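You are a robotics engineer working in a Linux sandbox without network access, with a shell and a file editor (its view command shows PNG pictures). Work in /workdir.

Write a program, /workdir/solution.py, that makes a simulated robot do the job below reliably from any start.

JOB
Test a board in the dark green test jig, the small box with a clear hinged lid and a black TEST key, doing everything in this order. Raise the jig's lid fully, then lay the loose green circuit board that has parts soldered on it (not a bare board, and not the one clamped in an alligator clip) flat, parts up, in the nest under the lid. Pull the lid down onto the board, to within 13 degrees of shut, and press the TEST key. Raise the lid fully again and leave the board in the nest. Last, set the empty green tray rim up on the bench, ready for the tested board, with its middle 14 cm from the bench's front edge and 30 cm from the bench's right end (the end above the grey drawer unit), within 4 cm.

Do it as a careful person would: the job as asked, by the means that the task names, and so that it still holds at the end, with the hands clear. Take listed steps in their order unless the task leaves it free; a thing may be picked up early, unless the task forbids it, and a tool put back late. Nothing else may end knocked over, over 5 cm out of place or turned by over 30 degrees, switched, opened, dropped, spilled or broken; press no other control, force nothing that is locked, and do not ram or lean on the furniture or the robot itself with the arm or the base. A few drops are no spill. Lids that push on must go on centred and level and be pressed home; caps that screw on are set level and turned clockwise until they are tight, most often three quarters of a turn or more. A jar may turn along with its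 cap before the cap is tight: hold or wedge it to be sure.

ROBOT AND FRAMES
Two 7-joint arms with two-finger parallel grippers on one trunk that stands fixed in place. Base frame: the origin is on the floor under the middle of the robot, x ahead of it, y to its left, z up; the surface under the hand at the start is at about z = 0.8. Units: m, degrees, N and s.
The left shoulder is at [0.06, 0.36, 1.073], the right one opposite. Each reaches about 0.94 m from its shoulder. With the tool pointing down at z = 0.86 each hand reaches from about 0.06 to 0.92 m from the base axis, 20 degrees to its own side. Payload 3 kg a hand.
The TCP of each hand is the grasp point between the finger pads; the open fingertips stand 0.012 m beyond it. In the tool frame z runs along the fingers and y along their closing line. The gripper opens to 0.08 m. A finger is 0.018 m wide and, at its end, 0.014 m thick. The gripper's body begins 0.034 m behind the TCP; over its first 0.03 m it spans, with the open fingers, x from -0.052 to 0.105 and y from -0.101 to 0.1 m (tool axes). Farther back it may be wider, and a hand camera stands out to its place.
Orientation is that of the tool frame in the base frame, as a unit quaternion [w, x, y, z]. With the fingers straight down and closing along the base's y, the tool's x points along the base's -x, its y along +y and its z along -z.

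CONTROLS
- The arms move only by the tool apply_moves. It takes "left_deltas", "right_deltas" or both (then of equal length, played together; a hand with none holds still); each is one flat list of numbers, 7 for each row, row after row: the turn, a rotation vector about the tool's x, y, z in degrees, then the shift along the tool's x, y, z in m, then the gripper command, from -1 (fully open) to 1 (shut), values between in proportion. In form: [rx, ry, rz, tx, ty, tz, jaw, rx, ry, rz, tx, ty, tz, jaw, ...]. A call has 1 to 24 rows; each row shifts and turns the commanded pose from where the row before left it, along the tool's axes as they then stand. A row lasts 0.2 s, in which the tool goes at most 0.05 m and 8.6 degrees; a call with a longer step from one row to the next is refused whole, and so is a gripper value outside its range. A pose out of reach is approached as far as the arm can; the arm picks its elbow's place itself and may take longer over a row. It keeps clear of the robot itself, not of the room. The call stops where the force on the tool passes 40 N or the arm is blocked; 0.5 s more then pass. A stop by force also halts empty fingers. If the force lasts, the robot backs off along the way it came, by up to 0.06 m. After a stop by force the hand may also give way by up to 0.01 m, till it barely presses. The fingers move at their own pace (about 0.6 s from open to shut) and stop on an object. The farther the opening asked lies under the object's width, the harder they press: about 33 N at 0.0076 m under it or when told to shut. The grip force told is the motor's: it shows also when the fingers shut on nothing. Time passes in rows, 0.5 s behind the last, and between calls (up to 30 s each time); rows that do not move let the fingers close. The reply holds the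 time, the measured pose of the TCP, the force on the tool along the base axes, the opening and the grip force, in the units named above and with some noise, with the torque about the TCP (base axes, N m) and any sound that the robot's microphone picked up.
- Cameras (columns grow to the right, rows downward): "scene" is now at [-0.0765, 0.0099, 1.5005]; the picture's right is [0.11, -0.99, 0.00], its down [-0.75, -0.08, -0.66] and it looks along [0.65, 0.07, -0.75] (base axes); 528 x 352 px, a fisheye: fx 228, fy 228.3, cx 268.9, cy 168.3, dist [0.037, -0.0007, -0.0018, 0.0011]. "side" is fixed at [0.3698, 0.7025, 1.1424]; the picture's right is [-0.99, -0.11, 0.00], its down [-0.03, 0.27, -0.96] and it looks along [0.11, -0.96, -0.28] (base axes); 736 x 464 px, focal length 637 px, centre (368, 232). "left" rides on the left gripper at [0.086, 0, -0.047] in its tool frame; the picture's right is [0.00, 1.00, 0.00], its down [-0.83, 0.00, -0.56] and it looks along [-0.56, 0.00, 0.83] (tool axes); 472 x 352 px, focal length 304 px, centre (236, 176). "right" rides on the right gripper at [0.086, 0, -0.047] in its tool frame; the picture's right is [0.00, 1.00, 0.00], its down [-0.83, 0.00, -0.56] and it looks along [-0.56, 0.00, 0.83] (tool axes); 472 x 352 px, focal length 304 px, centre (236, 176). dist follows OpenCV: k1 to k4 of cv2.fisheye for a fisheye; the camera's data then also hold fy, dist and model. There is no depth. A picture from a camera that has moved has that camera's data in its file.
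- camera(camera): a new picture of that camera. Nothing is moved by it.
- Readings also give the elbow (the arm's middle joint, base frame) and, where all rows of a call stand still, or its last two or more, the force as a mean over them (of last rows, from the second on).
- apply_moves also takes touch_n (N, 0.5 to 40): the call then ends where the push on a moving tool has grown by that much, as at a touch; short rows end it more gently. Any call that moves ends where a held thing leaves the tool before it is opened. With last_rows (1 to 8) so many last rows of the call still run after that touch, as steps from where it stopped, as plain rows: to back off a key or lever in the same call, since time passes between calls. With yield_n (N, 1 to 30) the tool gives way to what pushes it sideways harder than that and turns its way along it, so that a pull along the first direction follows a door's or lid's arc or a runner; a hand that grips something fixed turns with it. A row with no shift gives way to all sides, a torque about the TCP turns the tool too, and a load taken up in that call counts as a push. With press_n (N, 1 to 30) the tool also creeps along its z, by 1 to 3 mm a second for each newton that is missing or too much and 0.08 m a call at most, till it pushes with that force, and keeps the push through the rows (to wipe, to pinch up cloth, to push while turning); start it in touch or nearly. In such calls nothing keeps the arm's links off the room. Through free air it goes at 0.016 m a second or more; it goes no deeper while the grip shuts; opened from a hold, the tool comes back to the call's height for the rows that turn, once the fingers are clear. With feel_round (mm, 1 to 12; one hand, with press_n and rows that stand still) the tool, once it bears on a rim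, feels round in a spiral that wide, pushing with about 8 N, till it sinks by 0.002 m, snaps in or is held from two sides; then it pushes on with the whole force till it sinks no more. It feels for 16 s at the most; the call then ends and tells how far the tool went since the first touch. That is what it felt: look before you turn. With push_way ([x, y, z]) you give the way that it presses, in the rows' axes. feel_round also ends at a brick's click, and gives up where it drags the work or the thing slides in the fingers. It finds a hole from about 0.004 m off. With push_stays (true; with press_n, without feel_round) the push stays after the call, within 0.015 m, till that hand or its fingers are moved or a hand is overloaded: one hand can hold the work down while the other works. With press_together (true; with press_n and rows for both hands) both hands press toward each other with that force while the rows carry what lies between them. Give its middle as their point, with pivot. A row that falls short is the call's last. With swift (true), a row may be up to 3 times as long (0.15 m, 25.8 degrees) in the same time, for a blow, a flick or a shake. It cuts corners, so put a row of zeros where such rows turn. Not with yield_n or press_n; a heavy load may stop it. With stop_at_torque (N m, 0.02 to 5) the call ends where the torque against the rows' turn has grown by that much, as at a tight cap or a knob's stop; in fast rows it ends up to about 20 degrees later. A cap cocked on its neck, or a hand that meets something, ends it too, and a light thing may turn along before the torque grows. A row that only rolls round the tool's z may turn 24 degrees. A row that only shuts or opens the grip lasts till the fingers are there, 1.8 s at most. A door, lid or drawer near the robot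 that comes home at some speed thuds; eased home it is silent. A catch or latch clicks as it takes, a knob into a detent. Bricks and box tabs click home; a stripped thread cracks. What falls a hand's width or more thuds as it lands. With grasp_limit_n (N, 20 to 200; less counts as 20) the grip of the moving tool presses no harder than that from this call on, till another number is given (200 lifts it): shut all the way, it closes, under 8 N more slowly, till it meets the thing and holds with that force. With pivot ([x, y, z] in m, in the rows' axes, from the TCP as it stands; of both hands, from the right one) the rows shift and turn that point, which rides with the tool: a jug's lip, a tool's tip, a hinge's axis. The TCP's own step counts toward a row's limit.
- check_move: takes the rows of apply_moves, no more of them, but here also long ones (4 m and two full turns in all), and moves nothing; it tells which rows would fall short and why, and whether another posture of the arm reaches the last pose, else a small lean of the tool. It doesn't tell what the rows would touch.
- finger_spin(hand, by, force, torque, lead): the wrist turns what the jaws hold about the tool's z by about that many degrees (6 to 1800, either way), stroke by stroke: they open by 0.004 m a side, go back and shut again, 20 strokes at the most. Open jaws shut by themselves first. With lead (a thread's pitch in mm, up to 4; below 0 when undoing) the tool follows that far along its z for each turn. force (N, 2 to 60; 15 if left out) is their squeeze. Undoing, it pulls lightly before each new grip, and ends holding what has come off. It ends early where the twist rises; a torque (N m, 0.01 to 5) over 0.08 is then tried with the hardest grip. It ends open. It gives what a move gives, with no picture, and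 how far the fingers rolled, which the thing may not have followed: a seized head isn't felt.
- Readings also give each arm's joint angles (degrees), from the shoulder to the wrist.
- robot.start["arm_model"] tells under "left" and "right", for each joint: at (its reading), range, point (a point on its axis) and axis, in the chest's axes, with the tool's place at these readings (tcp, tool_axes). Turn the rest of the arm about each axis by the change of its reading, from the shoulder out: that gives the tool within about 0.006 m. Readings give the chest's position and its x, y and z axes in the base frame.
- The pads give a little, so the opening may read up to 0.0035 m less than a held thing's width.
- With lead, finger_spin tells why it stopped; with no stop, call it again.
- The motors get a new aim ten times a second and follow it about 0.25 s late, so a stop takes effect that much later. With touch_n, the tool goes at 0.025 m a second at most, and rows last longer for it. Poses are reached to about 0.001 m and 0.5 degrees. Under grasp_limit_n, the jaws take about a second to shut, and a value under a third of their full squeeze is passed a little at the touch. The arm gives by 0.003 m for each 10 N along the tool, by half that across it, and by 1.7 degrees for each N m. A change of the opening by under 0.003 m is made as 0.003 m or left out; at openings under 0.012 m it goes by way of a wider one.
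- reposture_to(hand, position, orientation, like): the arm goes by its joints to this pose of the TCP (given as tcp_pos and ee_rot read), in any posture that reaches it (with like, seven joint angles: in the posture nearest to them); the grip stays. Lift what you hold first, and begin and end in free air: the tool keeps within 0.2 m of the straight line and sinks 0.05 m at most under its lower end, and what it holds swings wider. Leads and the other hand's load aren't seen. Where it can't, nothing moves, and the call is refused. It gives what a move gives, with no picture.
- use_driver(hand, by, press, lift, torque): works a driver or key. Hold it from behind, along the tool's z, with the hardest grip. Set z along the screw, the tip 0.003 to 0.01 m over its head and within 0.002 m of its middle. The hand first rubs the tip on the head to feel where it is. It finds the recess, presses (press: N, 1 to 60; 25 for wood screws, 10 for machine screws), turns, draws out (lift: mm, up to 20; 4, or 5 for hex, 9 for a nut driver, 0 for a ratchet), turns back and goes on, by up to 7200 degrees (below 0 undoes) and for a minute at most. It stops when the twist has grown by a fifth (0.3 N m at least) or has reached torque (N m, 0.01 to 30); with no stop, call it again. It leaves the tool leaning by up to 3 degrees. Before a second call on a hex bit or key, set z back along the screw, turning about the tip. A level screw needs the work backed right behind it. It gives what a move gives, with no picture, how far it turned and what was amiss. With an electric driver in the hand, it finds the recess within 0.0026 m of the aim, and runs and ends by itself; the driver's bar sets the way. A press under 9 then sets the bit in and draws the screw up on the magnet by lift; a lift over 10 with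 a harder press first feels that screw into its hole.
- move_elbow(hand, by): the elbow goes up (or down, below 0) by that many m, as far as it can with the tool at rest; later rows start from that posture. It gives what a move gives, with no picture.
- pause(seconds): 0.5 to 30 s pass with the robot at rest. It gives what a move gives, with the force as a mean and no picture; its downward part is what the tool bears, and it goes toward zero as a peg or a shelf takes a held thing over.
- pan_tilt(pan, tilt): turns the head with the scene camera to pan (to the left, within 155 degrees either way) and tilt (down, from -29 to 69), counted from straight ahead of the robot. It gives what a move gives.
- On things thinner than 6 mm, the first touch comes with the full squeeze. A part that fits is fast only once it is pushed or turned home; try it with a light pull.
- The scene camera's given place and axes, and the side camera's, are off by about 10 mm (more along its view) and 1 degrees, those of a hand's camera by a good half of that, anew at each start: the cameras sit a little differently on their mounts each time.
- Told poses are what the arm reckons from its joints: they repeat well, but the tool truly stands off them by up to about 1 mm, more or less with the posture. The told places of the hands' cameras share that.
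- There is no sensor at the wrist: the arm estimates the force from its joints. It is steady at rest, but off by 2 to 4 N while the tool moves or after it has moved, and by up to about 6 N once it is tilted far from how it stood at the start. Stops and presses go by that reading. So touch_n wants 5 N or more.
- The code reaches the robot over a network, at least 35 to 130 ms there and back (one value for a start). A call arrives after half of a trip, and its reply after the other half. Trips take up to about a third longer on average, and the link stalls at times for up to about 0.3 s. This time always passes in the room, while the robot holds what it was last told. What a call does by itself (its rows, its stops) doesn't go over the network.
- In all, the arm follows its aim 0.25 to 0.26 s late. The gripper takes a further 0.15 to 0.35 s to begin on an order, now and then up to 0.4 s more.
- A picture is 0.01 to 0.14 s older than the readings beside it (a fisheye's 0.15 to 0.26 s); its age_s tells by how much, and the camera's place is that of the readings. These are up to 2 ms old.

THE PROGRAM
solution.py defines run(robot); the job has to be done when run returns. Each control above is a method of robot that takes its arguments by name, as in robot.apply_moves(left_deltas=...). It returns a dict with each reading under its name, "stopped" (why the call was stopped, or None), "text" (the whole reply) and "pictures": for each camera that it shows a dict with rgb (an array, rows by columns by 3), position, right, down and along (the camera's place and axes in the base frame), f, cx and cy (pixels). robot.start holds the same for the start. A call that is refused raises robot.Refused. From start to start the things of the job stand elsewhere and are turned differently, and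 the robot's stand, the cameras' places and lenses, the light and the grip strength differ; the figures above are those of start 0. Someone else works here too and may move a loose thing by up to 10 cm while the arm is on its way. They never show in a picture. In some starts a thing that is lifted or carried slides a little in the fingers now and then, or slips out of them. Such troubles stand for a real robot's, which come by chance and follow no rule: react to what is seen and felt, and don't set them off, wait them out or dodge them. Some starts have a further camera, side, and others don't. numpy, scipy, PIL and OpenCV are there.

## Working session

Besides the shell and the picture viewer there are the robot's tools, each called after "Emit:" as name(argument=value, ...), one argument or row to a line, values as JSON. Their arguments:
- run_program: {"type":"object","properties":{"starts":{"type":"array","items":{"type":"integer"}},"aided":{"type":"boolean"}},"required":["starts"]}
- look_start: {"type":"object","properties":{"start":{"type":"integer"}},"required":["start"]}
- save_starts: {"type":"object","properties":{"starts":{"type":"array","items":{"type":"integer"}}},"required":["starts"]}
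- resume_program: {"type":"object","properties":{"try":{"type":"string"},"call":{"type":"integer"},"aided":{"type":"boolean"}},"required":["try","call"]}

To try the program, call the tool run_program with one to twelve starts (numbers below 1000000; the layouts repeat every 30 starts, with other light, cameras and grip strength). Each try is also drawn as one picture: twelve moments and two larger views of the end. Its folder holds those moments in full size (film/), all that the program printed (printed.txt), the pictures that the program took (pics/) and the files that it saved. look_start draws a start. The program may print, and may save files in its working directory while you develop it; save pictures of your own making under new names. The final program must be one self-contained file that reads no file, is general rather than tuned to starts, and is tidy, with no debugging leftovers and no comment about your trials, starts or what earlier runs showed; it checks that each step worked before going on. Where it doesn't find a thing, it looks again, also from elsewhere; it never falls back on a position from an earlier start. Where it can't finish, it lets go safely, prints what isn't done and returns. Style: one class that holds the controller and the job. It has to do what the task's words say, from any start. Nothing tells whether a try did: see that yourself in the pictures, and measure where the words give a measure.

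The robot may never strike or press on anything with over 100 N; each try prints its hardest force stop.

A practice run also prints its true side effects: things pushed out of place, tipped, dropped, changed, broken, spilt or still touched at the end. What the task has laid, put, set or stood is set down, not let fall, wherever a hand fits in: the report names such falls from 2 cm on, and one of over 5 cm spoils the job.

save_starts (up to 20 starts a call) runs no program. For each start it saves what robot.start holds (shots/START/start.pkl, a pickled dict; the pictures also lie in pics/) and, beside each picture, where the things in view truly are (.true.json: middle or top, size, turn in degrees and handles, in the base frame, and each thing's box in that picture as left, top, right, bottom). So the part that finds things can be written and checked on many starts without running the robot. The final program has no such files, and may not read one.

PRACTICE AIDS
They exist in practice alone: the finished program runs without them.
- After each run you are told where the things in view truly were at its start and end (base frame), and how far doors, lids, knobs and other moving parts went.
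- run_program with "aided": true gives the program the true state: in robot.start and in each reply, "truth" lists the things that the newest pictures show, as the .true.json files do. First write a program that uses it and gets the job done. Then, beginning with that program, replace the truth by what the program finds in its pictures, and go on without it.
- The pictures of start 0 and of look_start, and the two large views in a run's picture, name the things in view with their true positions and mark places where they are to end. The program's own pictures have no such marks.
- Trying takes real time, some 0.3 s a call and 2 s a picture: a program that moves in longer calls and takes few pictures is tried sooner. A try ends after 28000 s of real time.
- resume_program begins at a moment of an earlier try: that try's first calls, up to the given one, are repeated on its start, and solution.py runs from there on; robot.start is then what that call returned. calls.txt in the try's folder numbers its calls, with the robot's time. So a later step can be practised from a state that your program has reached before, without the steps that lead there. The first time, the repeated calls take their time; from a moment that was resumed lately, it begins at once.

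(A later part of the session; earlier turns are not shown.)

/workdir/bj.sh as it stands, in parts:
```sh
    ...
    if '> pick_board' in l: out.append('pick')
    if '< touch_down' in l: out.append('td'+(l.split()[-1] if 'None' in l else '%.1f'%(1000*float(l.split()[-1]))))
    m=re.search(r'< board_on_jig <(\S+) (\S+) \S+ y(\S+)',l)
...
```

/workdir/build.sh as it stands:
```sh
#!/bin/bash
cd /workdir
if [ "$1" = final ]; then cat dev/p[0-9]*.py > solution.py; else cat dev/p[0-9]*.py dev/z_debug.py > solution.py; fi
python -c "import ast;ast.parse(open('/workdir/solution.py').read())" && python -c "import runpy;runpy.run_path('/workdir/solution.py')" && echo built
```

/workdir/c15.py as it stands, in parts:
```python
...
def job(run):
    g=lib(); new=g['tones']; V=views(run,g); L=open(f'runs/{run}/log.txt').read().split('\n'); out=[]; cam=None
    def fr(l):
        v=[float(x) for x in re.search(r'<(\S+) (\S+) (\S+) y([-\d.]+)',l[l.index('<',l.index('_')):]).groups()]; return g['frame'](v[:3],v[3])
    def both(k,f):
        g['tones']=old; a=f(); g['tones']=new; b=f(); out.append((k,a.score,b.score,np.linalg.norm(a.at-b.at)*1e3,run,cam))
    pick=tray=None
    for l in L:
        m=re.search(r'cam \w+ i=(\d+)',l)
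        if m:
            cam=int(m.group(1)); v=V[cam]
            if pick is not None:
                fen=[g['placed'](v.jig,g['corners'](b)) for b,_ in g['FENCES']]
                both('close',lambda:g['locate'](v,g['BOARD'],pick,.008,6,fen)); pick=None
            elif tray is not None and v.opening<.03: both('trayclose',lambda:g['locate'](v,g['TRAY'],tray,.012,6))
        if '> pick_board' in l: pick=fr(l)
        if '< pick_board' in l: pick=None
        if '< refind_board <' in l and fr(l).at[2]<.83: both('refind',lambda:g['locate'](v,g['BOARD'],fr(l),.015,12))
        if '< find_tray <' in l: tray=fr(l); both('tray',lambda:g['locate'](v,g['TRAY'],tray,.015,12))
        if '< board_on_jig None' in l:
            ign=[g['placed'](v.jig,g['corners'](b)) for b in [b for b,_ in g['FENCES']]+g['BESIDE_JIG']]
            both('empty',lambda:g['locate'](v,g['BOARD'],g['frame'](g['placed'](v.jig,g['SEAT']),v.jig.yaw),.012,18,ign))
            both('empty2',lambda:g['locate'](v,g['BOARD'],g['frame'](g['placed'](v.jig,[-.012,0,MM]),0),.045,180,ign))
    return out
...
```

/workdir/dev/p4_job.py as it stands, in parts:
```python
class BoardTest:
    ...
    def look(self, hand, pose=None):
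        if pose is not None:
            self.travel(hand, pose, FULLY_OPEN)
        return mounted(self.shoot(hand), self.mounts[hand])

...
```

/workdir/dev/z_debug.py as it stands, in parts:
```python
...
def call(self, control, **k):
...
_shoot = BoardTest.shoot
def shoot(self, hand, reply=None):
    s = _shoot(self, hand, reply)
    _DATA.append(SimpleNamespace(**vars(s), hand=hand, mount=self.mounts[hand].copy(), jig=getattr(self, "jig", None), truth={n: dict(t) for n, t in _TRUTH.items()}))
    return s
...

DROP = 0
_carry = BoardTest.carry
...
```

Emit:
resume_program(
  try="026_start224",
  call=58,
  aided=true,
)

```text
start 224: the program crashed; ended at 99 s after 0 calls; force stops 0; side effects: none; picture: runs/027_start224/film.png
truly, at the start (base frame, m): test jig lid middle [0.645, -0.11, 0.851], turned to -0.0 degrees (shut 0.0, open 100.0); finished circuit board middle [0.64, 0.2, 0.805], turned -90.0 degrees; test jig nest top [0.646, -0.11, 0.841], turned -90.0 degrees; test key middle [0.58, -0.145, 0.822], slid to -0.0 (shut 0.0, open 0.002); green pass tray middle [0.436, -0.039, 0.807], turned 12.0 degrees; workbench middle [0.75, 0.4, 0.4], turned -90.0 degrees; hot plate switch middle [0.592, 0.042, 0.83], turned to -12.0 degrees (shut -12.0, open 12.0); alligator clip lever middle [0.676, 0.288, 0.863], turned to -0.1 degrees (shut 0.0, open 22.0); antistatic brush middle [0.568, 0.085, 0.808], turned -90.0 degrees; alligator clip middle [0.684, 0.288, 0.86], turned to 0.0 degrees (shut 0.0, open 90.0); reflow hot plate middle [0.66, 0.08, 0.836], turned -90.0 degrees; tweezers middle [0.617, 0.335, 0.804], turned -90.0 degrees; tweezers arm middle [0.619, 0.334, 0.807], turned to -0.0 degrees (shut 0.0, open 2.0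); soldering iron middle [0.627, 0.459, 0.939], turned 4.0 degrees; helping hands bar middle [0.706, 0.348, 0.867], turned to 0.0 degrees (shut 0.0, open 35.0); board test jig plug middle [0.635, -0.388, 0.838], turned -180.0 degrees
truly, at the end (base frame, m): test jig lid middle [0.689, -0.11, 0.887], turned to 99.4 degrees (shut 0.0, open 100.0); finished circuit board middle [0.572, 0.189, 0.807], turned -91.0 degrees; test jig nest top [0.646, -0.11, 0.841], turned -90.0 degrees; green pass tray middle [0.436, -0.039, 0.807], turned 12.0 degrees; workbench middle [0.75, 0.4, 0.4], turned -90.0 degrees; soldering iron middle [0.627, 0.459, 0.939], turned 4.0 degrees; prototype circuit board middle [0.633, 0.404, 0.851], turned -88.0 degrees; iron rest middle [0.657, 0.502, 0.899], turned -90.0 degrees; board test jig plug middle [0.635, -0.388, 0.838], turned 180.0 degrees; bare circuit board middle [0.581, 0.397, 0.803], turned 90.0 degrees; alligator clip lever middle [0.657, 0.401, 0.858], turned to -0.2 degrees (shut -3.0, open 22.0); alligator clip middle [0.671, 0.401, 0.855], turned to -0.0 degrees (shut 0.0, open 90.0); syringe plunger middle [0.651, 0.378, 0.817], slid to 0.0 (shut 0.0, open 0.027); tweezers arm middle [0.619, 0.334, 0.807], turned to -0.0 degrees (shut 0.0, open 2.0); tweezers middle [0.617, 0.335, 0.804], turned -90.0 degrees; helping hands bar middle [0.706, 0.348, 0.867], turned to 0.0 degrees (shut 0.0, open 35.0)
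truly, parts that move: test jig lid turns from 0 (shut) to 100 (open) degrees: -0 at the start, -0 to 100 on the way, 99.4 at the end; test key slides from 0 (shut) to 2 (open) mm: -0 at the start, -0 to -0 on the way, -0 at the end; hot plate switch turns from -12 (shut) to 12 (open) degrees: -12 at the start, -12 to -12 on the way, -12 at the end; alligator clip lever turns from 0 (shut) to 22 (open) degrees: -0.1 at the start, -0.1 to -0.1 on the way, -0.1 at the end; alligator clip turns from 0 (shut) to 90 (open) degrees: 0 at the start, 0 to 0 on the way, -0 at the end; tweezers arm turns from 0 (shut) to 2 (open) degrees: -0 at the start, -0 to -0 on the way, -0 at the end; helping hands bar turns from 0 (shut) to 35 (open) degrees: 0 at the start, 0 to 0 on the way, 0 at the end; alligator clip lever turns from -3 (shut) to 22 (open) degrees: -0.2 at the start, -0.2 to -0.2 on the way, -0.2 at the end
Traceback (most recent call last):
  File "solution.py", line 1240, in run
    job = BoardTest(robot)
  File "solution.py", line 565, in __init__
    self.shoot(hand, robot.start)
    ~~~~~~~~~~^^^^^^^^^^^^^^^^^^^
  File "solution.py", line 1227, in shoot
    s = _shoot(self, hand, reply)
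  File "solution.py", line 698, in shoot
    picture = (reply or self.call("camera", camera=hand))["pictures"][hand]
              ~~~~~~~~~~~~~~~~~~~~~~~~~~~~~~~~~~~~~~~~~~~~~~~~~~~~~~~^^^^^^
KeyError: 'left'
```

```bash
cd /workdir && python - <<'E'
from dev.ed import sub
sub(4,('self.shoot(hand, robot.start)','self.shoot(hand)'),('def shoot(self, hand, reply=None):','def shoot(self, hand):'),
('picture = (reply or self.call("camera", camera=hand))["pictures"][hand]','picture = self.call("camera", camera=hand)["pictures"][hand]'))
E
sed -i 's/def shoot(self, hand, reply=None):/def shoot(self, hand):/; s/s = _shoot(self, hand, reply)/s = _shoot(self, hand)/' dev/z_debug.py; ./build.sh
```

```text
built
```

Emit:
resume_program(
  try="026_start224",
  call=58,
  aided=true,
)

```text
start 224: the program ran to its end; ended at 331 s after 138 calls; force stops 0; side effects: none; picture: runs/028_start224/film.png
truly, at the start (base frame, m): test jig lid middle [0.645, -0.11, 0.851], turned to -0.0 degrees (shut 0.0, open 100.0); finished circuit board middle [0.64, 0.2, 0.805], turned -90.0 degrees; test jig nest top [0.646, -0.11, 0.841], turned -90.0 degrees; test key middle [0.58, -0.145, 0.822], slid to -0.0 (shut 0.0, open 0.002); green pass tray middle [0.436, -0.039, 0.807], turned 12.0 degrees; workbench middle [0.75, 0.4, 0.4], turned -90.0 degrees; hot plate switch middle [0.592, 0.042, 0.83], turned to -12.0 degrees (shut -12.0, open 12.0); alligator clip lever middle [0.676, 0.288, 0.863], turned to -0.1 degrees (shut 0.0, open 22.0); antistatic brush middle [0.568, 0.085, 0.808], turned -90.0 degrees; alligator clip middle [0.684, 0.288, 0.86], turned to 0.0 degrees (shut 0.0, open 90.0); reflow hot plate middle [0.66, 0.08, 0.836], turned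 -90.0 degrees; tweezers middle [0.617, 0.335, 0.804], turned -90.0 degrees; tweezers arm middle [0.619, 0.334, 0.807], turned to -0.0 degrees (shut 0.0, open 2.0); soldering iron middle [0.627, 0.459, 0.939], turned 4.0 degrees; helping hands bar middle [0.706, 0.348, 0.867], turned to 0.0 degrees (shut 0.0, open 35.0); board test jig plug middle [0.635, -0.388, 0.838], turned -180.0 degrees
truly, at the end (base frame, m): test jig lid middle [0.689, -0.111, 0.887], turned to 98.1 degrees (shut 0.0, open 100.0); finished circuit board middle [0.648, -0.11, 0.843], turned -90.0 degrees; test jig nest top [0.647, -0.111, 0.841], turned -90.0 degrees; test key middle [0.581, -0.145, 0.822], slid to -0.0 (shut 0.0, open 0.002); green pass tray middle [0.439, -0.15, 0.807], turned 12.0 degrees; workbench middle [0.75, 0.4, 0.4], turned -90.0 degrees; soldering iron middle [0.627, 0.459, 0.939], turned 4.0 degrees; prototype circuit board middle [0.633, 0.404, 0.851], turned -88.0 degrees; iron rest middle [0.657, 0.502, 0.899], turned -90.0 degrees; board test jig plug middle [0.635, -0.388, 0.838], turned -180.0 degrees; bare circuit board middle [0.581, 0.397, 0.803], turned 90.0 degrees; helping hands bar middle [0.706, 0.348, 0.867], turned to 0.0 degrees (shut 0.0, open 35.0); solder paste syringe middle [0.65, 0.322, 0.815], turned -90.0 degrees; alligator clip lever middle [0.676, 0.288, 0.863], turned to -0.1 degrees (shut 0.0, open 22.0); alligator clip middle [0.684, 0.288, 0.86], turned to 0.0 degrees (shut 0.0, open 90.0); board test jig cord middle [0.635, -0.265, 0.817]
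truly, parts that move: test jig lid turns from 0 (shut) to 100 (open) degrees: -0 at the start, -0 to 100 on the way, 98.1 at the end; test key slides from 0 (shut) to 2 (open) mm: -0 at the start, -0 to 1.5 on the way, -0 at the end; hot plate switch turns from -12 (shut) to 12 (open) degrees: -12 at the start, -12 to -12 on the way, -12 at the end; alligator clip lever turns from 0 (shut) to 22 (open) degrees: -0.1 at the start, -0.1 to -0.1 on the way, -0.1 at the end; alligator clip turns from 0 (shut) to 90 (open) degrees: 0 at the start, 0 to 0 on the way, 0 at the end; tweezers arm turns from 0 (shut) to 2 (open) degrees: -0 at the start, -0 to -0 on the way, -0 at the end; helping hands bar turns from 0 (shut) to 35 (open) degrees: 0 at the start, 0 to 0 on the way, 0 at the end; alligator clip lever turns from -3 (shut) to 22 (open) degrees: -0.2 at the start, -0.2 to -0.2 on the way, -0.2 at the end
The board is tested and lies in the open jig; the tray stands ready.
```

```bash
cd /workdir && sed -i 's/^DROP = 0/DROP = 2/' dev/z_debug.py && ./build.sh
```

```text
built
```

Emit:
run_program(
  starts=[1,4,8,9,12,14],
  aided=true,
)

```text
start 1: the program ran to its end; ended at 279 s after 163 calls; force stops 0; side effects: none; picture: runs/029_start1/film.png
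truly, at the start (base frame, m): test jig lid middle [0.695, -0.11, 0.851], turned to -0.0 degrees (shut 0.0, open 100.0); finished circuit board middle [0.69, 0.2, 0.805], turned -90.0 degrees; test jig nest top [0.696, -0.11, 0.841], turned -90.0 degrees; test key middle [0.63, -0.145, 0.822], slid to -0.0 (shut 0.0, open 0.002); green pass tray middle [0.483, -0.049, 0.807], turned -53.0 degrees; workbench middle [0.8, 0.4, 0.4], turned -90.0 degrees; hot plate switch middle [0.642, 0.042, 0.83], turned to -12.0 degrees (shut -12.0, open 12.0); antistatic brush middle [0.618, 0.085, 0.808], turned -90.0 degrees; reflow hot plate middle [0.71, 0.08, 0.836], turned -90.0 degrees; board test jig plug middle [0.685, -0.388, 0.838], turned 180.0 degrees; alligator clip lever middle [0.726, 0.288, 0.863], turned to -0.1 degrees (shut 0.0, open 22.0); alligator clip middle [0.734, 0.288, 0.86], turned to 0.0 degrees (shut 0.0, open 90.0); board test jig cord middle [0.685, -0.265, 0.818]; reflow hot plate plug middle [0.795, -0.388, 0.838], turned 180.0 degrees; tweezers middle [0.667, 0.335, 0.804], turned -90.0 degrees; tweezers arm middle [0.669, 0.334, 0.807], turned to -0.0 degrees (shut 0.0, open 2.0)
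truly, at the end (base frame, m): test jig lid middle [0.742, -0.109, 0.887], turned to 99.1 degrees (shut 0.0, open 100.0); finished circuit board middle [0.7, -0.109, 0.843], turned -89.0 degrees; test jig nest top [0.7, -0.11, 0.841], turned -89.0 degrees; test key middle [0.634, -0.146, 0.822], slid to -0.0 (shut 0.0, open 0.002); green pass tray middle [0.486, -0.148, 0.807], turned -53.0 degrees; workbench middle [0.8, 0.4, 0.4], turned -90.0 degrees; soldering iron middle [0.677, 0.458, 0.939], turned 4.0 degrees; iron rest middle [0.707, 0.502, 0.899], turned -90.0 degrees; board test jig plug middle [0.685, -0.388, 0.838], turned 180.0 degrees; solder paste syringe middle [0.7, 0.322, 0.815], turned -90.0 degrees; helping hands bar middle [0.756, 0.348, 0.867], turned to 0.0 degrees (shut 0.0, open 35.0); alligator clip lever middle [0.726, 0.288, 0.863], turned to -0.1 degrees (shut 0.0, open 22.0)
truly, parts that move: test jig lid turns from 0 (shut) to 100 (open) degrees: -0 at the start, -0 to 100 on the way, 99.1 at the end; test key slides from 0 (shut) to 2 (open) mm: -0 at the start, -0 to 1.5 on the way, -0 at the end; hot plate switch turns from -12 (shut) to 12 (open) degrees: -12 at the start, -12 to -12 on the way, -12 at the end; alligator clip lever turns from 0 (shut) to 22 (open) degrees: -0.1 at the start, -0.1 to -0.1 on the way, -0.1 at the end; alligator clip turns from 0 (shut) to 90 (open) degrees: 0 at the start, 0 to 0 on the way, 0 at the end; tweezers arm turns from 0 (shut) to 2 (open) degrees: -0 at the start, -0 to -0 on the way, -0 at the end; alligator clip lever turns from -3 (shut) to 22 (open) degrees: -0.2 at the start, -0.2 to -0.2 on the way, -0.2 at the end; cleaner start key slides from 0 (shut) to 2 (open) mm: -0 at the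 start, -0 to -0 on the way, -0 at the end
The board is tested and lies in the open jig; the tray stands ready.

start 4: the program ran to its end; ended at 344 s after 222 calls; force stops 0; side effects: none; picture: runs/029_start4/film.png
truly, at the start (base frame, m): test jig lid middle [0.595, -0.11, 0.851], turned to -0.0 degrees (shut 0.0, open 100.0); finished circuit board middle [0.59, 0.2, 0.805], turned -90.0 degrees; test jig nest top [0.596, -0.11, 0.841], turned -90.0 degrees; test key middle [0.53, -0.145, 0.822], slid to -0.0 (shut 0.0, open 0.002); green pass tray middle [0.381, -0.061, 0.807], turned 147.0 degrees; workbench middle [0.7, 0.4, 0.4], turned -90.0 degrees; board test jig plug middle [0.585, -0.388, 0.838], turned 180.0 degrees; board test jig cord middle [0.585, -0.265, 0.818]; hot plate switch middle [0.542, 0.042, 0.83], turned to -12.0 degrees (shut -12.0, open 12.0); reflow hot plate middle [0.61, 0.08, 0.836], turned -90.0 degrees; antistatic brush middle [0.518, 0.085, 0.808], turned -90.0 degrees; alligator clip lever middle [0.626, 0.288, 0.863], turned to -0.1 degrees (shut 0.0, open 22.0); alligator clip middle [0.634, 0.288, 0.86], turned to 0.0 degrees (shut 0.0, open 90.0); board test jig middle [0.585, -0.11, 0.827], turned -90.0 degrees; reflow hot plate plug middle [0.695, -0.388, 0.838], turned 180.0 degrees; helping hands bar middle [0.656, 0.348, 0.867], turned to 0.0 degrees (shut 0.0, open 35.0)
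truly, at the end (base frame, m): test jig lid middle [0.639, -0.11, 0.887], turned to 98.4 degrees (shut 0.0, open 100.0); finished circuit board middle [0.597, -0.11, 0.843], turned -90.0 degrees; test jig nest top [0.597, -0.11, 0.841], turned -90.0 degrees; green pass tray middle [0.392, -0.15, 0.807], turned 147.0 degrees; workbench middle [0.7, 0.4, 0.4], turned -90.0 degrees; soldering iron middle [0.577, 0.459, 0.939], turned 4.0 degrees; prototype circuit board middle [0.583, 0.404, 0.851], turned -88.0 degrees; iron rest middle [0.607, 0.502, 0.899], turned -90.0 degrees; board test jig plug middle [0.585, -0.388, 0.838], turned 180.0 degrees; alligator clip lever middle [0.607, 0.401, 0.858], turned to -0.2 degrees (shut -3.0, open 22.0); bare circuit board middle [0.532, 0.397, 0.803], turned 90.0 degrees; alligator clip middle [0.621, 0.401, 0.855], turned to -0.0 degrees (shut 0.0, open 90.0); syringe plunger middle [0.601, 0.378, 0.817], slid to 0.0 (shut 0.0, open 0.027); tweezers arm middle [0.569, 0.334, 0.807], turned to -0.0 degrees (shut 0.0, open 2.0); helping hands bar middle [0.656, 0.348, 0.867], turned to 0.0 degrees (shut 0.0, open 35.0); tweezers middle [0.567, 0.335, 0.804], turned -90.0 degrees
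truly, parts that move: test jig lid turns from 0 (shut) to 100 (open) degrees: -0 at the start, -0 to 100 on the way, 98.4 at the end; test key slides from 0 (shut) to 2 (open) mm: -0 at the start, -0 to 1.5 on the way, -0 at the end; hot plate switch turns from -12 (shut) to 12 (open) degrees: -12 at the start, -12 to -12 on the way, -12 at the end; alligator clip lever turns from 0 (shut) to 22 (open) degrees: -0.1 at the start, -0.1 to -0.1 on the way, -0.1 at the end; alligator clip turns from 0 (shut) to 90 (open) degrees: 0 at the start, 0 to 0 on the way, -0 at the end; helping hands bar turns from 0 (shut) to 35 (open) degrees: 0 at the start, 0 to 0 on the way, 0 at the end; alligator clip lever turns from -3 (shut) to 22 (open) degrees: -0.2 at the start, -0.2 to -0.2 on the way, -0.2 at the end; syringe plunger slides from 0 (shut) to 27 (open) mm: 0 at the start, 0 to 0 on the way, 0 at the end
The board is tested and lies in the open jig; the tray stands ready.

start 8: the program ran to its end; ended at 253 s after 154 calls; force stops 0; side effects: none; picture: runs/029_start8/film.png
truly, at the start (base frame, m): test jig lid middle [0.695, -0.16, 0.851], turned to -0.0 degrees (shut 0.0, open 100.0); finished circuit board middle [0.69, 0.15, 0.805], turned -90.0 degrees; test jig nest top [0.696, -0.16, 0.841], turned -90.0 degrees; test key middle [0.63, -0.195, 0.822], slid to -0.0 (shut 0.0, open 0.002); green pass tray middle [0.511, -0.041, 0.807], turned -157.0 degrees; workbench middle [0.8, 0.35, 0.4], turned -90.0 degrees; alligator clip lever middle [0.726, 0.238, 0.863], turned to -0.1 degrees (shut 0.0, open 22.0); alligator clip middle [0.734, 0.238, 0.86], turned to 0.0 degrees (shut 0.0, open 90.0); soldering iron middle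 [0.677, 0.409, 0.939], turned 4.0 degrees; helping hands bar middle [0.756, 0.298, 0.867], turned to 0.0 degrees (shut 0.0, open 35.0); alligator clip lever middle [0.707, 0.351, 0.858], turned to -0.2 degrees (shut -3.0, open 22.0); alligator clip middle [0.721, 0.351, 0.855], turned to -0.0 degrees (shut 0.0, open 90.0); prototype circuit board middle [0.683, 0.354, 0.851], turned -88.0 degrees; solder paste syringe middle [0.7, 0.272, 0.815], turned -90.0 degrees; tweezers arm middle [0.669, 0.284, 0.807], turned to -0.0 degrees (shut 0.0, open 2.0); tweezers middle [0.667, 0.285, 0.804], turned -90.0 degrees
truly, at the end (base frame, m): test jig lid middle [0.74, -0.159, 0.887], turned to 99.4 degrees (shut 0.0, open 100.0); finished circuit board middle [0.699, -0.158, 0.843], turned -90.0 degrees; test jig nest top [0.698, -0.159, 0.841], turned -90.0 degrees; test key middle [0.632, -0.194, 0.822], slid to -0.0 (shut 0.0, open 0.002); green pass tray middle [0.486, -0.198, 0.807], turned -157.0 degrees; workbench middle [0.8, 0.35, 0.4], turned -90.0 degrees; soldering iron middle [0.677, 0.409, 0.939], turned 4.0 degrees; board test jig plug middle [0.685, -0.438, 0.838], turned 180.0 degrees; iron rest middle [0.707, 0.452, 0.899], turned -90.0 degrees; iron cord middle [0.686, 0.686, 0.851]; board test jig cord middle [0.686, -0.314, 0.818]; tweezers middle [0.667, 0.285, 0.804], turned -90.0 degrees
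truly, parts that move: test jig lid turns from 0 (shut) to 100 (open) degrees: -0 at the start, -0 to 100 on the way, 99.4 at the end; test key slides from 0 (shut) to 2 (open) mm: -0 at the start, -0 to 1.5 on the way, -0 at the end; alligator clip lever turns from 0 (shut) to 22 (open) degrees: -0.1 at the start, -0.1 to -0.1 on the way, -0.1 at the end; alligator clip turns from 0 (shut) to 90 (open) degrees: 0 at the start, 0 to 0 on the way, 0 at the end; helping hands bar turns from 0 (shut) to 35 (open) degrees: 0 at the start, 0 to 0 on the way, 0 at the end; alligator clip lever turns from -3 (shut) to 22 (open) degrees: -0.2 at the start, -0.2 to -0.2 on the way, -0.2 at the end; alligator clip turns from 0 (shut) to 90 (open) degrees: -0 at the start, -0 to -0 on the way, -0 at the end; tweezers arm turns from 0 (shut) to 2 (open) degrees: -0 at the start, -0 to -0 on the way, -0 at the end
The board is tested and lies in the open jig; the tray stands ready.

start 9: the program ran to its end; ended at 240 s after 145 calls; force stops 0; side effects: none; picture: runs/029_start9/film.png
truly, at the start (base frame, m): test jig lid middle [0.595, -0.06, 0.851], turned to -0.0 degrees (shut 0.0, open 100.0); finished circuit board middle [0.59, 0.25, 0.805], turned -90.0 degrees; test jig nest top [0.596, -0.06, 0.841], turned -90.0 degrees; test key middle [0.53, -0.095, 0.822], slid to -0.0 (shut 0.0, open 0.002); green pass tray middle [0.405, 0.039, 0.807], turned -130.0 degrees; workbench middle [0.7, 0.45, 0.4], turned -90.0 degrees; alligator clip lever middle [0.626, 0.338, 0.863], turned to -0.1 degrees (shut 0.0, open 22.0); alligator clip middle [0.634, 0.338, 0.86], turned to 0.0 degrees (shut 0.0, open 90.0); board test jig plug middle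 [0.585, -0.338, 0.838], turned 180.0 degrees; board test jig cord middle [0.585, -0.215, 0.818]; helping hands bar middle [0.656, 0.398, 0.867], turned to 0.0 degrees (shut 0.0, open 35.0); reflow hot plate middle [0.61, 0.13, 0.836], turned -90.0 degrees; soldering iron middle [0.577, 0.508, 0.939], turned 4.0 degrees; cleaner lid middle [0.844, 0.1, 0.899], turned to -0.0 degrees (shut 0.0, open 105.0); reflow hot plate plug middle [0.695, -0.338, 0.838], turned 180.0 degrees; alligator clip lever middle [0.607, 0.451, 0.858], turned to -0.2 degrees (shut -3.0, open 22.0)
truly, at the end (base frame, m): test jig lid middle [0.64, -0.062, 0.887], turned to 99.7 degrees (shut 0.0, open 100.0); finished circuit board middle [0.598, -0.063, 0.843], turned -91.0 degrees; test jig nest top [0.598, -0.062, 0.841], turned -91.0 degrees; test key middle [0.531, -0.096, 0.822], slid to -0.0 (shut 0.0, open 0.002); green pass tray middle [0.389, -0.102, 0.807], turned -130.0 degrees; workbench middle [0.7, 0.45, 0.4], turned -90.0 degrees; soldering iron middle [0.577, 0.508, 0.939], turned 4.0 degrees; bare circuit board middle [0.532, 0.447, 0.803], turned 90.0 degrees; iron rest middle [0.607, 0.552, 0.899], turned -90.0 degrees; board test jig plug middle [0.585, -0.338, 0.838], turned 180.0 degrees; tweezers middle [0.567, 0.385, 0.804], turned -90.0 degrees; helping hands bar middle [0.656, 0.398, 0.867], turned to 0.0 degrees (shut 0.0, open 35.0); alligator clip lever middle [0.626, 0.338, 0.863], turned to -0.1 degrees (shut 0.0, open 22.0); solder paste syringe middle [0.6, 0.372, 0.815], turned -90.0 degrees; alligator clip middle [0.634, 0.338, 0.86], turned to 0.0 degrees (shut 0.0, open 90.0); helping hands stand middle [0.665, 0.392, 0.833], turned -90.0 degrees
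truly, parts that move: test jig lid turns from 0 (shut) to 100 (open) degrees: -0 at the start, -0 to 100 on the way, 99.7 at the end; test key slides from 0 (shut) to 2 (open) mm: -0 at the start, -0 to 1.5 on the way, -0 at the end; alligator clip lever turns from 0 (shut) to 22 (open) degrees: -0.1 at the start, -0.1 to -0.1 on the way, -0.1 at the end; alligator clip turns from 0 (shut) to 90 (open) degrees: 0 at the start, 0 to 0 on the way, 0 at the end; helping hands bar turns from 0 (shut) to 35 (open) degrees: 0 at the start, 0 to 0 on the way, 0 at the end; cleaner lid turns from 0 (shut) to 105 (open) degrees: -0 at the start, -0 to -0 on the way, -0 at the end; alligator clip lever turns from -3 (shut) to 22 (open) degrees: -0.2 at the start, -0.2 to -0.2 on the way, -0.2 at the end; alligator clip lever turns from -3 (shut) to 22 (open) degrees: -0.2 at the start, -0.2 to -0.2 on the way, -0.2 at the end
The board is tested and lies in the open jig; the tray stands ready.

start 12: the program ran to its end; ended at 235 s after 135 calls; force stops 0; side effects: none; picture: runs/029_start12/film.png
truly, at the start (base frame, m): test jig lid middle [0.645, -0.11, 0.851], turned to -0.0 degrees (shut 0.0, open 100.0); finished circuit board middle [0.64, 0.2, 0.805], turned -90.0 degrees; test jig nest top [0.646, -0.11, 0.841], turned -90.0 degrees; test key middle [0.58, -0.145, 0.822], slid to -0.0 (shut 0.0, open 0.002); green pass tray middle [0.467, -0.069, 0.807], turned -26.0 degrees; workbench middle [0.75, 0.4, 0.4], turned -90.0 degrees; reflow hot plate middle [0.66, 0.08, 0.836], turned -90.0 degrees; hot plate switch middle [0.592, 0.042, 0.83], turned to -12.0 degrees (shut -12.0, open 12.0); alligator clip lever middle [0.676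, 0.288, 0.863], turned to -0.1 degrees (shut 0.0, open 22.0); alligator clip middle [0.684, 0.288, 0.86], turned to 0.0 degrees (shut 0.0, open 90.0); board test jig plug middle [0.635, -0.388, 0.838], turned -180.0 degrees; board test jig cord middle [0.635, -0.264, 0.818]; antistatic brush middle [0.568, 0.085, 0.808], turned -90.0 degrees; helping hands bar middle [0.706, 0.348, 0.867], turned to 0.0 degrees (shut 0.0, open 35.0); cleaner lid middle [0.894, 0.05, 0.899], turned to -0.0 degrees (shut 0.0, open 105.0); reflow hot plate plug middle [0.745, -0.388, 0.838], turned 180.0 degrees
truly, at the end (base frame, m): test jig lid middle [0.689, -0.111, 0.887], turned to 99.5 degrees (shut 0.0, open 100.0); finished circuit board middle [0.648, -0.112, 0.843], turned -91.0 degrees; test jig nest top [0.647, -0.111, 0.841], turned -91.0 degrees; test key middle [0.58, -0.145, 0.822], slid to -0.0 (shut 0.0, open 0.002); green pass tray middle [0.438, -0.15, 0.807], turned -26.0 degrees; workbench middle [0.75, 0.4, 0.4], turned -90.0 degrees; soldering iron middle [0.627, 0.459, 0.939], turned 4.0 degrees; iron rest middle [0.657, 0.502, 0.899], turned -90.0 degrees; board test jig plug middle [0.635, -0.388, 0.838], turned -180.0 degrees; helping hands bar middle [0.706, 0.348, 0.867], turned to 0.0 degrees (shut 0.0, open 35.0); solder paste syringe middle [0.65, 0.322, 0.815], turned -90.0 degrees; alligator clip lever middle [0.676, 0.288, 0.863], turned to -0.1 degrees (shut 0.0, open 22.0); alligator clip middle [0.684, 0.288, 0.86], turned to 0.0 degrees (shut 0.0, open 90.0); iron cord middle [0.636, 0.736, 0.851]; board test jig cord middle [0.635, -0.265, 0.817]; reflow hot plate plug middle [0.745, -0.388, 0.838], turned 180.0 degrees
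truly, parts that move: test jig lid turns from 0 (shut) to 100 (open) degrees: -0 at the start, -0 to 100 on the way, 99.5 at the end; test key slides from 0 (shut) to 2 (open) mm: -0 at the start, -0 to 1.5 on the way, -0 at the end; hot plate switch turns from -12 (shut) to 12 (open) degrees: -12 at the start, -12 to -12 on the way, -12 at the end; alligator clip lever turns from 0 (shut) to 22 (open) degrees: -0.1 at the start, -0.1 to -0.1 on the way, -0.1 at the end; alligator clip turns from 0 (shut) to 90 (open) degrees: 0 at the start, 0 to 0 on the way, 0 at the end; helping hands bar turns from 0 (shut) to 35 (open) degrees: 0 at the start, 0 to 0 on the way, 0 at the end; cleaner lid turns from 0 (shut) to 105 (open) degrees: -0 at the start, -0 to -0 on the way, -0 at the end; syringe plunger slides from 0 (shut) to 27 (open) mm: 0 at the start, 0 to 0 on the way, 0 at the end
The board is tested and lies in the open jig; the tray stands ready.

start 14: the program ran to its end; ended at 501 s after 301 calls; force stops 0; side effects: none; picture: runs/029_start14/film.png
truly, at the start (base frame, m): test jig lid middle [0.645, -0.11, 0.851], turned to -0.0 degrees (shut 0.0, open 100.0); finished circuit board middle [0.64, 0.2, 0.805], turned -90.0 degrees; test jig nest top [0.646, -0.11, 0.841], turned -90.0 degrees; test key middle [0.58, -0.145, 0.822], slid to -0.0 (shut 0.0, open 0.002); green pass tray middle [0.436, -0.039, 0.807], turned 12.0 degrees; workbench middle [0.75, 0.4, 0.4], turned -90.0 degrees; board test jig plug middle [0.635, -0.388, 0.838], turned 180.0 degrees; hot plate switch middle [0.592, 0.042, 0.83], turned to -12.0 degrees (shut -12.0, open 12.0); reflow hot plate middle [0.66, 0.08, 0.836], turned -90.0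 degrees; board test jig cord middle [0.635, -0.265, 0.818]; alligator clip lever middle [0.676, 0.288, 0.863], turned to -0.1 degrees (shut 0.0, open 22.0); antistatic brush middle [0.568, 0.085, 0.808], turned -90.0 degrees; alligator clip middle [0.684, 0.288, 0.86], turned to 0.0 degrees (shut 0.0, open 90.0); helping hands bar middle [0.706, 0.348, 0.867], turned to 0.0 degrees (shut 0.0, open 35.0); board test jig middle [0.635, -0.11, 0.827], turned -90.0 degrees; tweezers middle [0.617, 0.335, 0.804], turned -90.0 degrees
truly, at the end (base frame, m): test jig lid middle [0.689, -0.11, 0.887], turned to 98.6 degrees (shut 0.0, open 100.0); finished circuit board middle [0.648, -0.11, 0.843], turned -90.0 degrees; test jig nest top [0.647, -0.11, 0.841], turned -90.0 degrees; test key middle [0.581, -0.146, 0.822], slid to -0.0 (shut 0.0, open 0.002); green pass tray middle [0.438, -0.149, 0.807], turned 12.0 degrees; workbench middle [0.75, 0.4, 0.4], turned -90.0 degrees; soldering iron middle [0.627, 0.459, 0.939], turned 4.0 degrees; prototype circuit board middle [0.633, 0.404, 0.851], turned -88.0 degrees; iron rest middle [0.657, 0.502, 0.899], turned -90.0 degrees; board test jig plug middle [0.635, -0.388, 0.838], turned 180.0 degrees; tweezers arm middle [0.62, 0.334, 0.807], turned to -0.0 degrees (shut 0.0, open 2.0); tweezers middle [0.618, 0.335, 0.804], turned -90.0 degrees; helping hands bar middle [0.705, 0.348, 0.867], turned to 0.0 degrees (shut 0.0, open 35.0); solder paste syringe middle [0.65, 0.322, 0.815], turned -90.0 degrees; alligator clip lever middle [0.676, 0.288, 0.863], turned to -0.1 degrees (shut 0.0, open 22.0); alligator clip middle [0.684, 0.288, 0.86], turned to -0.0 degrees (shut 0.0, open 90.0)
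truly, parts that move: test jig lid turns from 0 (shut) to 100 (open) degrees: -0 at the start, -0 to 100 on the way, 98.6 at the end; test key slides from 0 (shut) to 2 (open) mm: -0 at the start, -0 to 1.5 on the way, -0 at the end; hot plate switch turns from -12 (shut) to 12 (open) degrees: -12 at the start, -12 to -12 on the way, -12 at the end; alligator clip lever turns from 0 (shut) to 22 (open) degrees: -0.1 at the start, -0.1 to -0.1 on the way, -0.1 at the end; alligator clip turns from 0 (shut) to 90 (open) degrees: 0 at the start, 0 to 0 on the way, -0 at the end; helping hands bar turns from 0 (shut) to 35 (open) degrees: 0 at the start, 0 to 0 on the way, 0 at the end; alligator clip lever turns from -3 (shut) to 22 (open) degrees: -0.2 at the start, -0.2 to -0.2 on the way, -0.2 at the end; syringe plunger slides from 0 (shut) to 27 (open) mm: 0 at the start, 0 to 0 on the way, 0 at the end
The board is tested and lies in the open jig; the tray stands ready.
```

```bash
cd /workdir && for s in 4 14; do echo == $s; sed -n '/> seat_board/,/> press_key/p' runs/029_start$s/log.txt | tr -s ' ' | grep -E "DROP|> pick_board|< pick_board|< touch_down|triangulate|cam .* B=|held thing" | sed -E 's/N=.*//; s/direct=.*//; s/> pick_board <[^>]*>/PICK/; s/< pick_board/ got/; s/#[0-9]+ cam \w+ i=[0-9]+ //; s/< triangulate/tri/; s/< touch_down/td/; s/.*held thing.*/SLIP/' | cut -c1-70 | uniq | paste -sd' ' | sed 's/  */ /g; s/PICK/\nPICK/g'; done
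```

```text
== 4
 B=[0.59, 0.2, 0.805] y-90.0 t0 
PICK grasp('edges', 90, 20) left B=[0.664, 0.25, 0.805] y-111.0 t0 tri [[0.5856 0.1959 0.8002],0.0125] got None B=[0.664, 0.25, 0.805] y-111.0 t0 
PICK grasp('edges', -90, 28) left B=[0.664, 0.25, 0.805] y-111.0 t0 tri [[0.6635 0.2498 0.8031],0.0004] td 0.0006 got <0.6635 0.2497 0.8031 y-20.9> display DROP [ -8. 340. -7.] B=[0.592, 0.241, 0.805] y-105.0 t0 
PICK grasp('edges', -90, 20) left B=[0.592, 0.241, 0.805] y-105.0 t0 tri [[0.5921 0.2408 0.8027],0.0002] td 0.0008 got <0.5924 0.2407 0.8027 y-15.3> SLIP B=[0.591, 0.241, 0.805] y-107.0 t0 
PICK grasp('edges', -90, 20) left B=[0.591, 0.241, 0.805] y-107.0 t0 tri [[0.5913 0.2409 0.8029],0.0001] td 0.0008 got <0.5918 0.2408 0.8029 y-17.1> SLIP B=[0.59, 0.242, 0.805] y-108.0 t0 
PICK grasp('edges', -90, 20) left B=[0.59, 0.242, 0.805] y-108.0 t0 tri [[0.5897 0.2416 0.8032],0.0002] td 0.0004 got <0.5900 0.2415 0.8032 y-18.4> td None B=[0.471, 0.211, 0.802] y-91.0 t0 
PICK grasp('socket', 0, -13) right B=[0.471, 0.211, 0.802] y-91.0 t0 tri [[0.4706 0.21 0.7994],0.0001] td 0.0003 got <0.4706 0.2104 0.7994 y-0.8> td None B=[0.597, -0.11, 0.843] y-90.0 t0 td -0.0009 B=[0.597, -0.11, 0.843] y-90.0 t0 
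== 14
 B=[0.64, 0.2, 0.805] y-90.0 t0 
PICK grasp('edges', 90, 20) left B=[0.64, 0.2, 0.805] y-90.0 t0 tri [[0.6395 0.1996 0.8021],0.0005] td 0.0010 got <0.6396 0.1996 0.8021 y0.1> display DROP [-91. 287. -8.] B=[0.555, 0.187, 0.805] y-88.0 t15 
PICK grasp('socket', 0, -13) right B=[0.555, 0.187, 0.805] y-88.0 t15 tri [[0.5527 0.1866 0.8068],0.0002] got None B=[0.555, 0.187, 0.805] y-88.0 t15 
PICK grasp('socket', 0, -19) right B=[0.555, 0.187, 0.805] y-88.0 t15 tri [[0.5543 0.1865 0.805 ],0.0000] td None got None B=[0.555, 0.187, 0.805] y-88.0 t15 
PICK grasp('socket', 0, -13) right B=[0.555, 0.187, 0.805] y-88.0 t15 tri [[0.5533 0.1866 0.8061],0.0007] td 0.0025 got None B=[0.555, 0.187, 0.805] y-89.0 t15 
PICK grasp('edges', 90, 10) left B=[0.555, 0.187, 0.805] y-89.0 t15 tri [[0.5548 0.1861 0.8034],0.0011] td 0.0014 got None B=[0.554, 0.187, 0.805] y-91.0 t15 
PICK grasp('socket', 0, -19) right B=[0.554, 0.187, 0.805] y-91.0 t15 tri [[0.5519 0.1871 0.8056],0.0000] td None got None B=[0.554, 0.187, 0.805] y-91.0 t15 
PICK grasp('edges', 90, 20) left B=[0.554, 0.187, 0.805] y-91.0 t15 tri [[0.5531 0.1864 0.803 ],0.0006] td 0.0013 got None B=[0.552, 0.188, 0.805] y-92.0 t15 
PICK grasp('edges', -90, -10) left B=[0.552, 0.188, 0.805] y-92.0 t15 tri [[0.5517 0.1871 0.8032],0.0008] td 0.0015 got None B=[0.549, 0.189, 0.805] y-100.0 t14 
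PICK grasp('socket', 0, -13) right B=[0.549, 0.189, 0.805] y-100.0 t14 tri [[0.5475 0.189 0.8051],0.0005] td None got None B=[0.549, 0.189, 0.805] y-100.0 t14 
PICK grasp('edges', 90, 28) left B=[0.549, 0.189, 0.805] y-100.0 t14 tri [[0.5482 0.1882 0.8027],0.0006] td 0.0027 got None B=[0.547, 0.19, 0.805] y-103.0 t14 
PICK grasp('socket', 0, -19) right B=[0.547, 0.19, 0.805] y-103.0 t14 tri [[0.5456 0.1898 0.8045],0.0002] td None got None B=[0.547, 0.19, 0.805] y-103.0 t14 
PICK grasp('edges', -90, -18) left B=[0.547, 0.19, 0.805] y-103.0 t14 tri [[0.5467 0.1886 0.8015],0.0003] td 0.0039 got None B=[0.546, 0.19, 0.802] y-106.0 t0 
PICK grasp('edges', 90, 20) left B=[0.546, 0.19, 0.802] y-106.0 t0 tri [[0.545 0.1901 0.8003],0.0012] td 0.0051 got None B=[0.546, 0.19, 0.802] y-106.0 t0 
PICK grasp('socket', 0, -13) right B=[0.546, 0.19, 0.802] y-106.0 t0 tri [[0.5448 0.1904 0.8001],0.0000] td 0.0001 got <0.5450 0.1909 0.8001 y-16.8> td None B=[0.647, -0.11, 0.843] y-90.0 t0 
```

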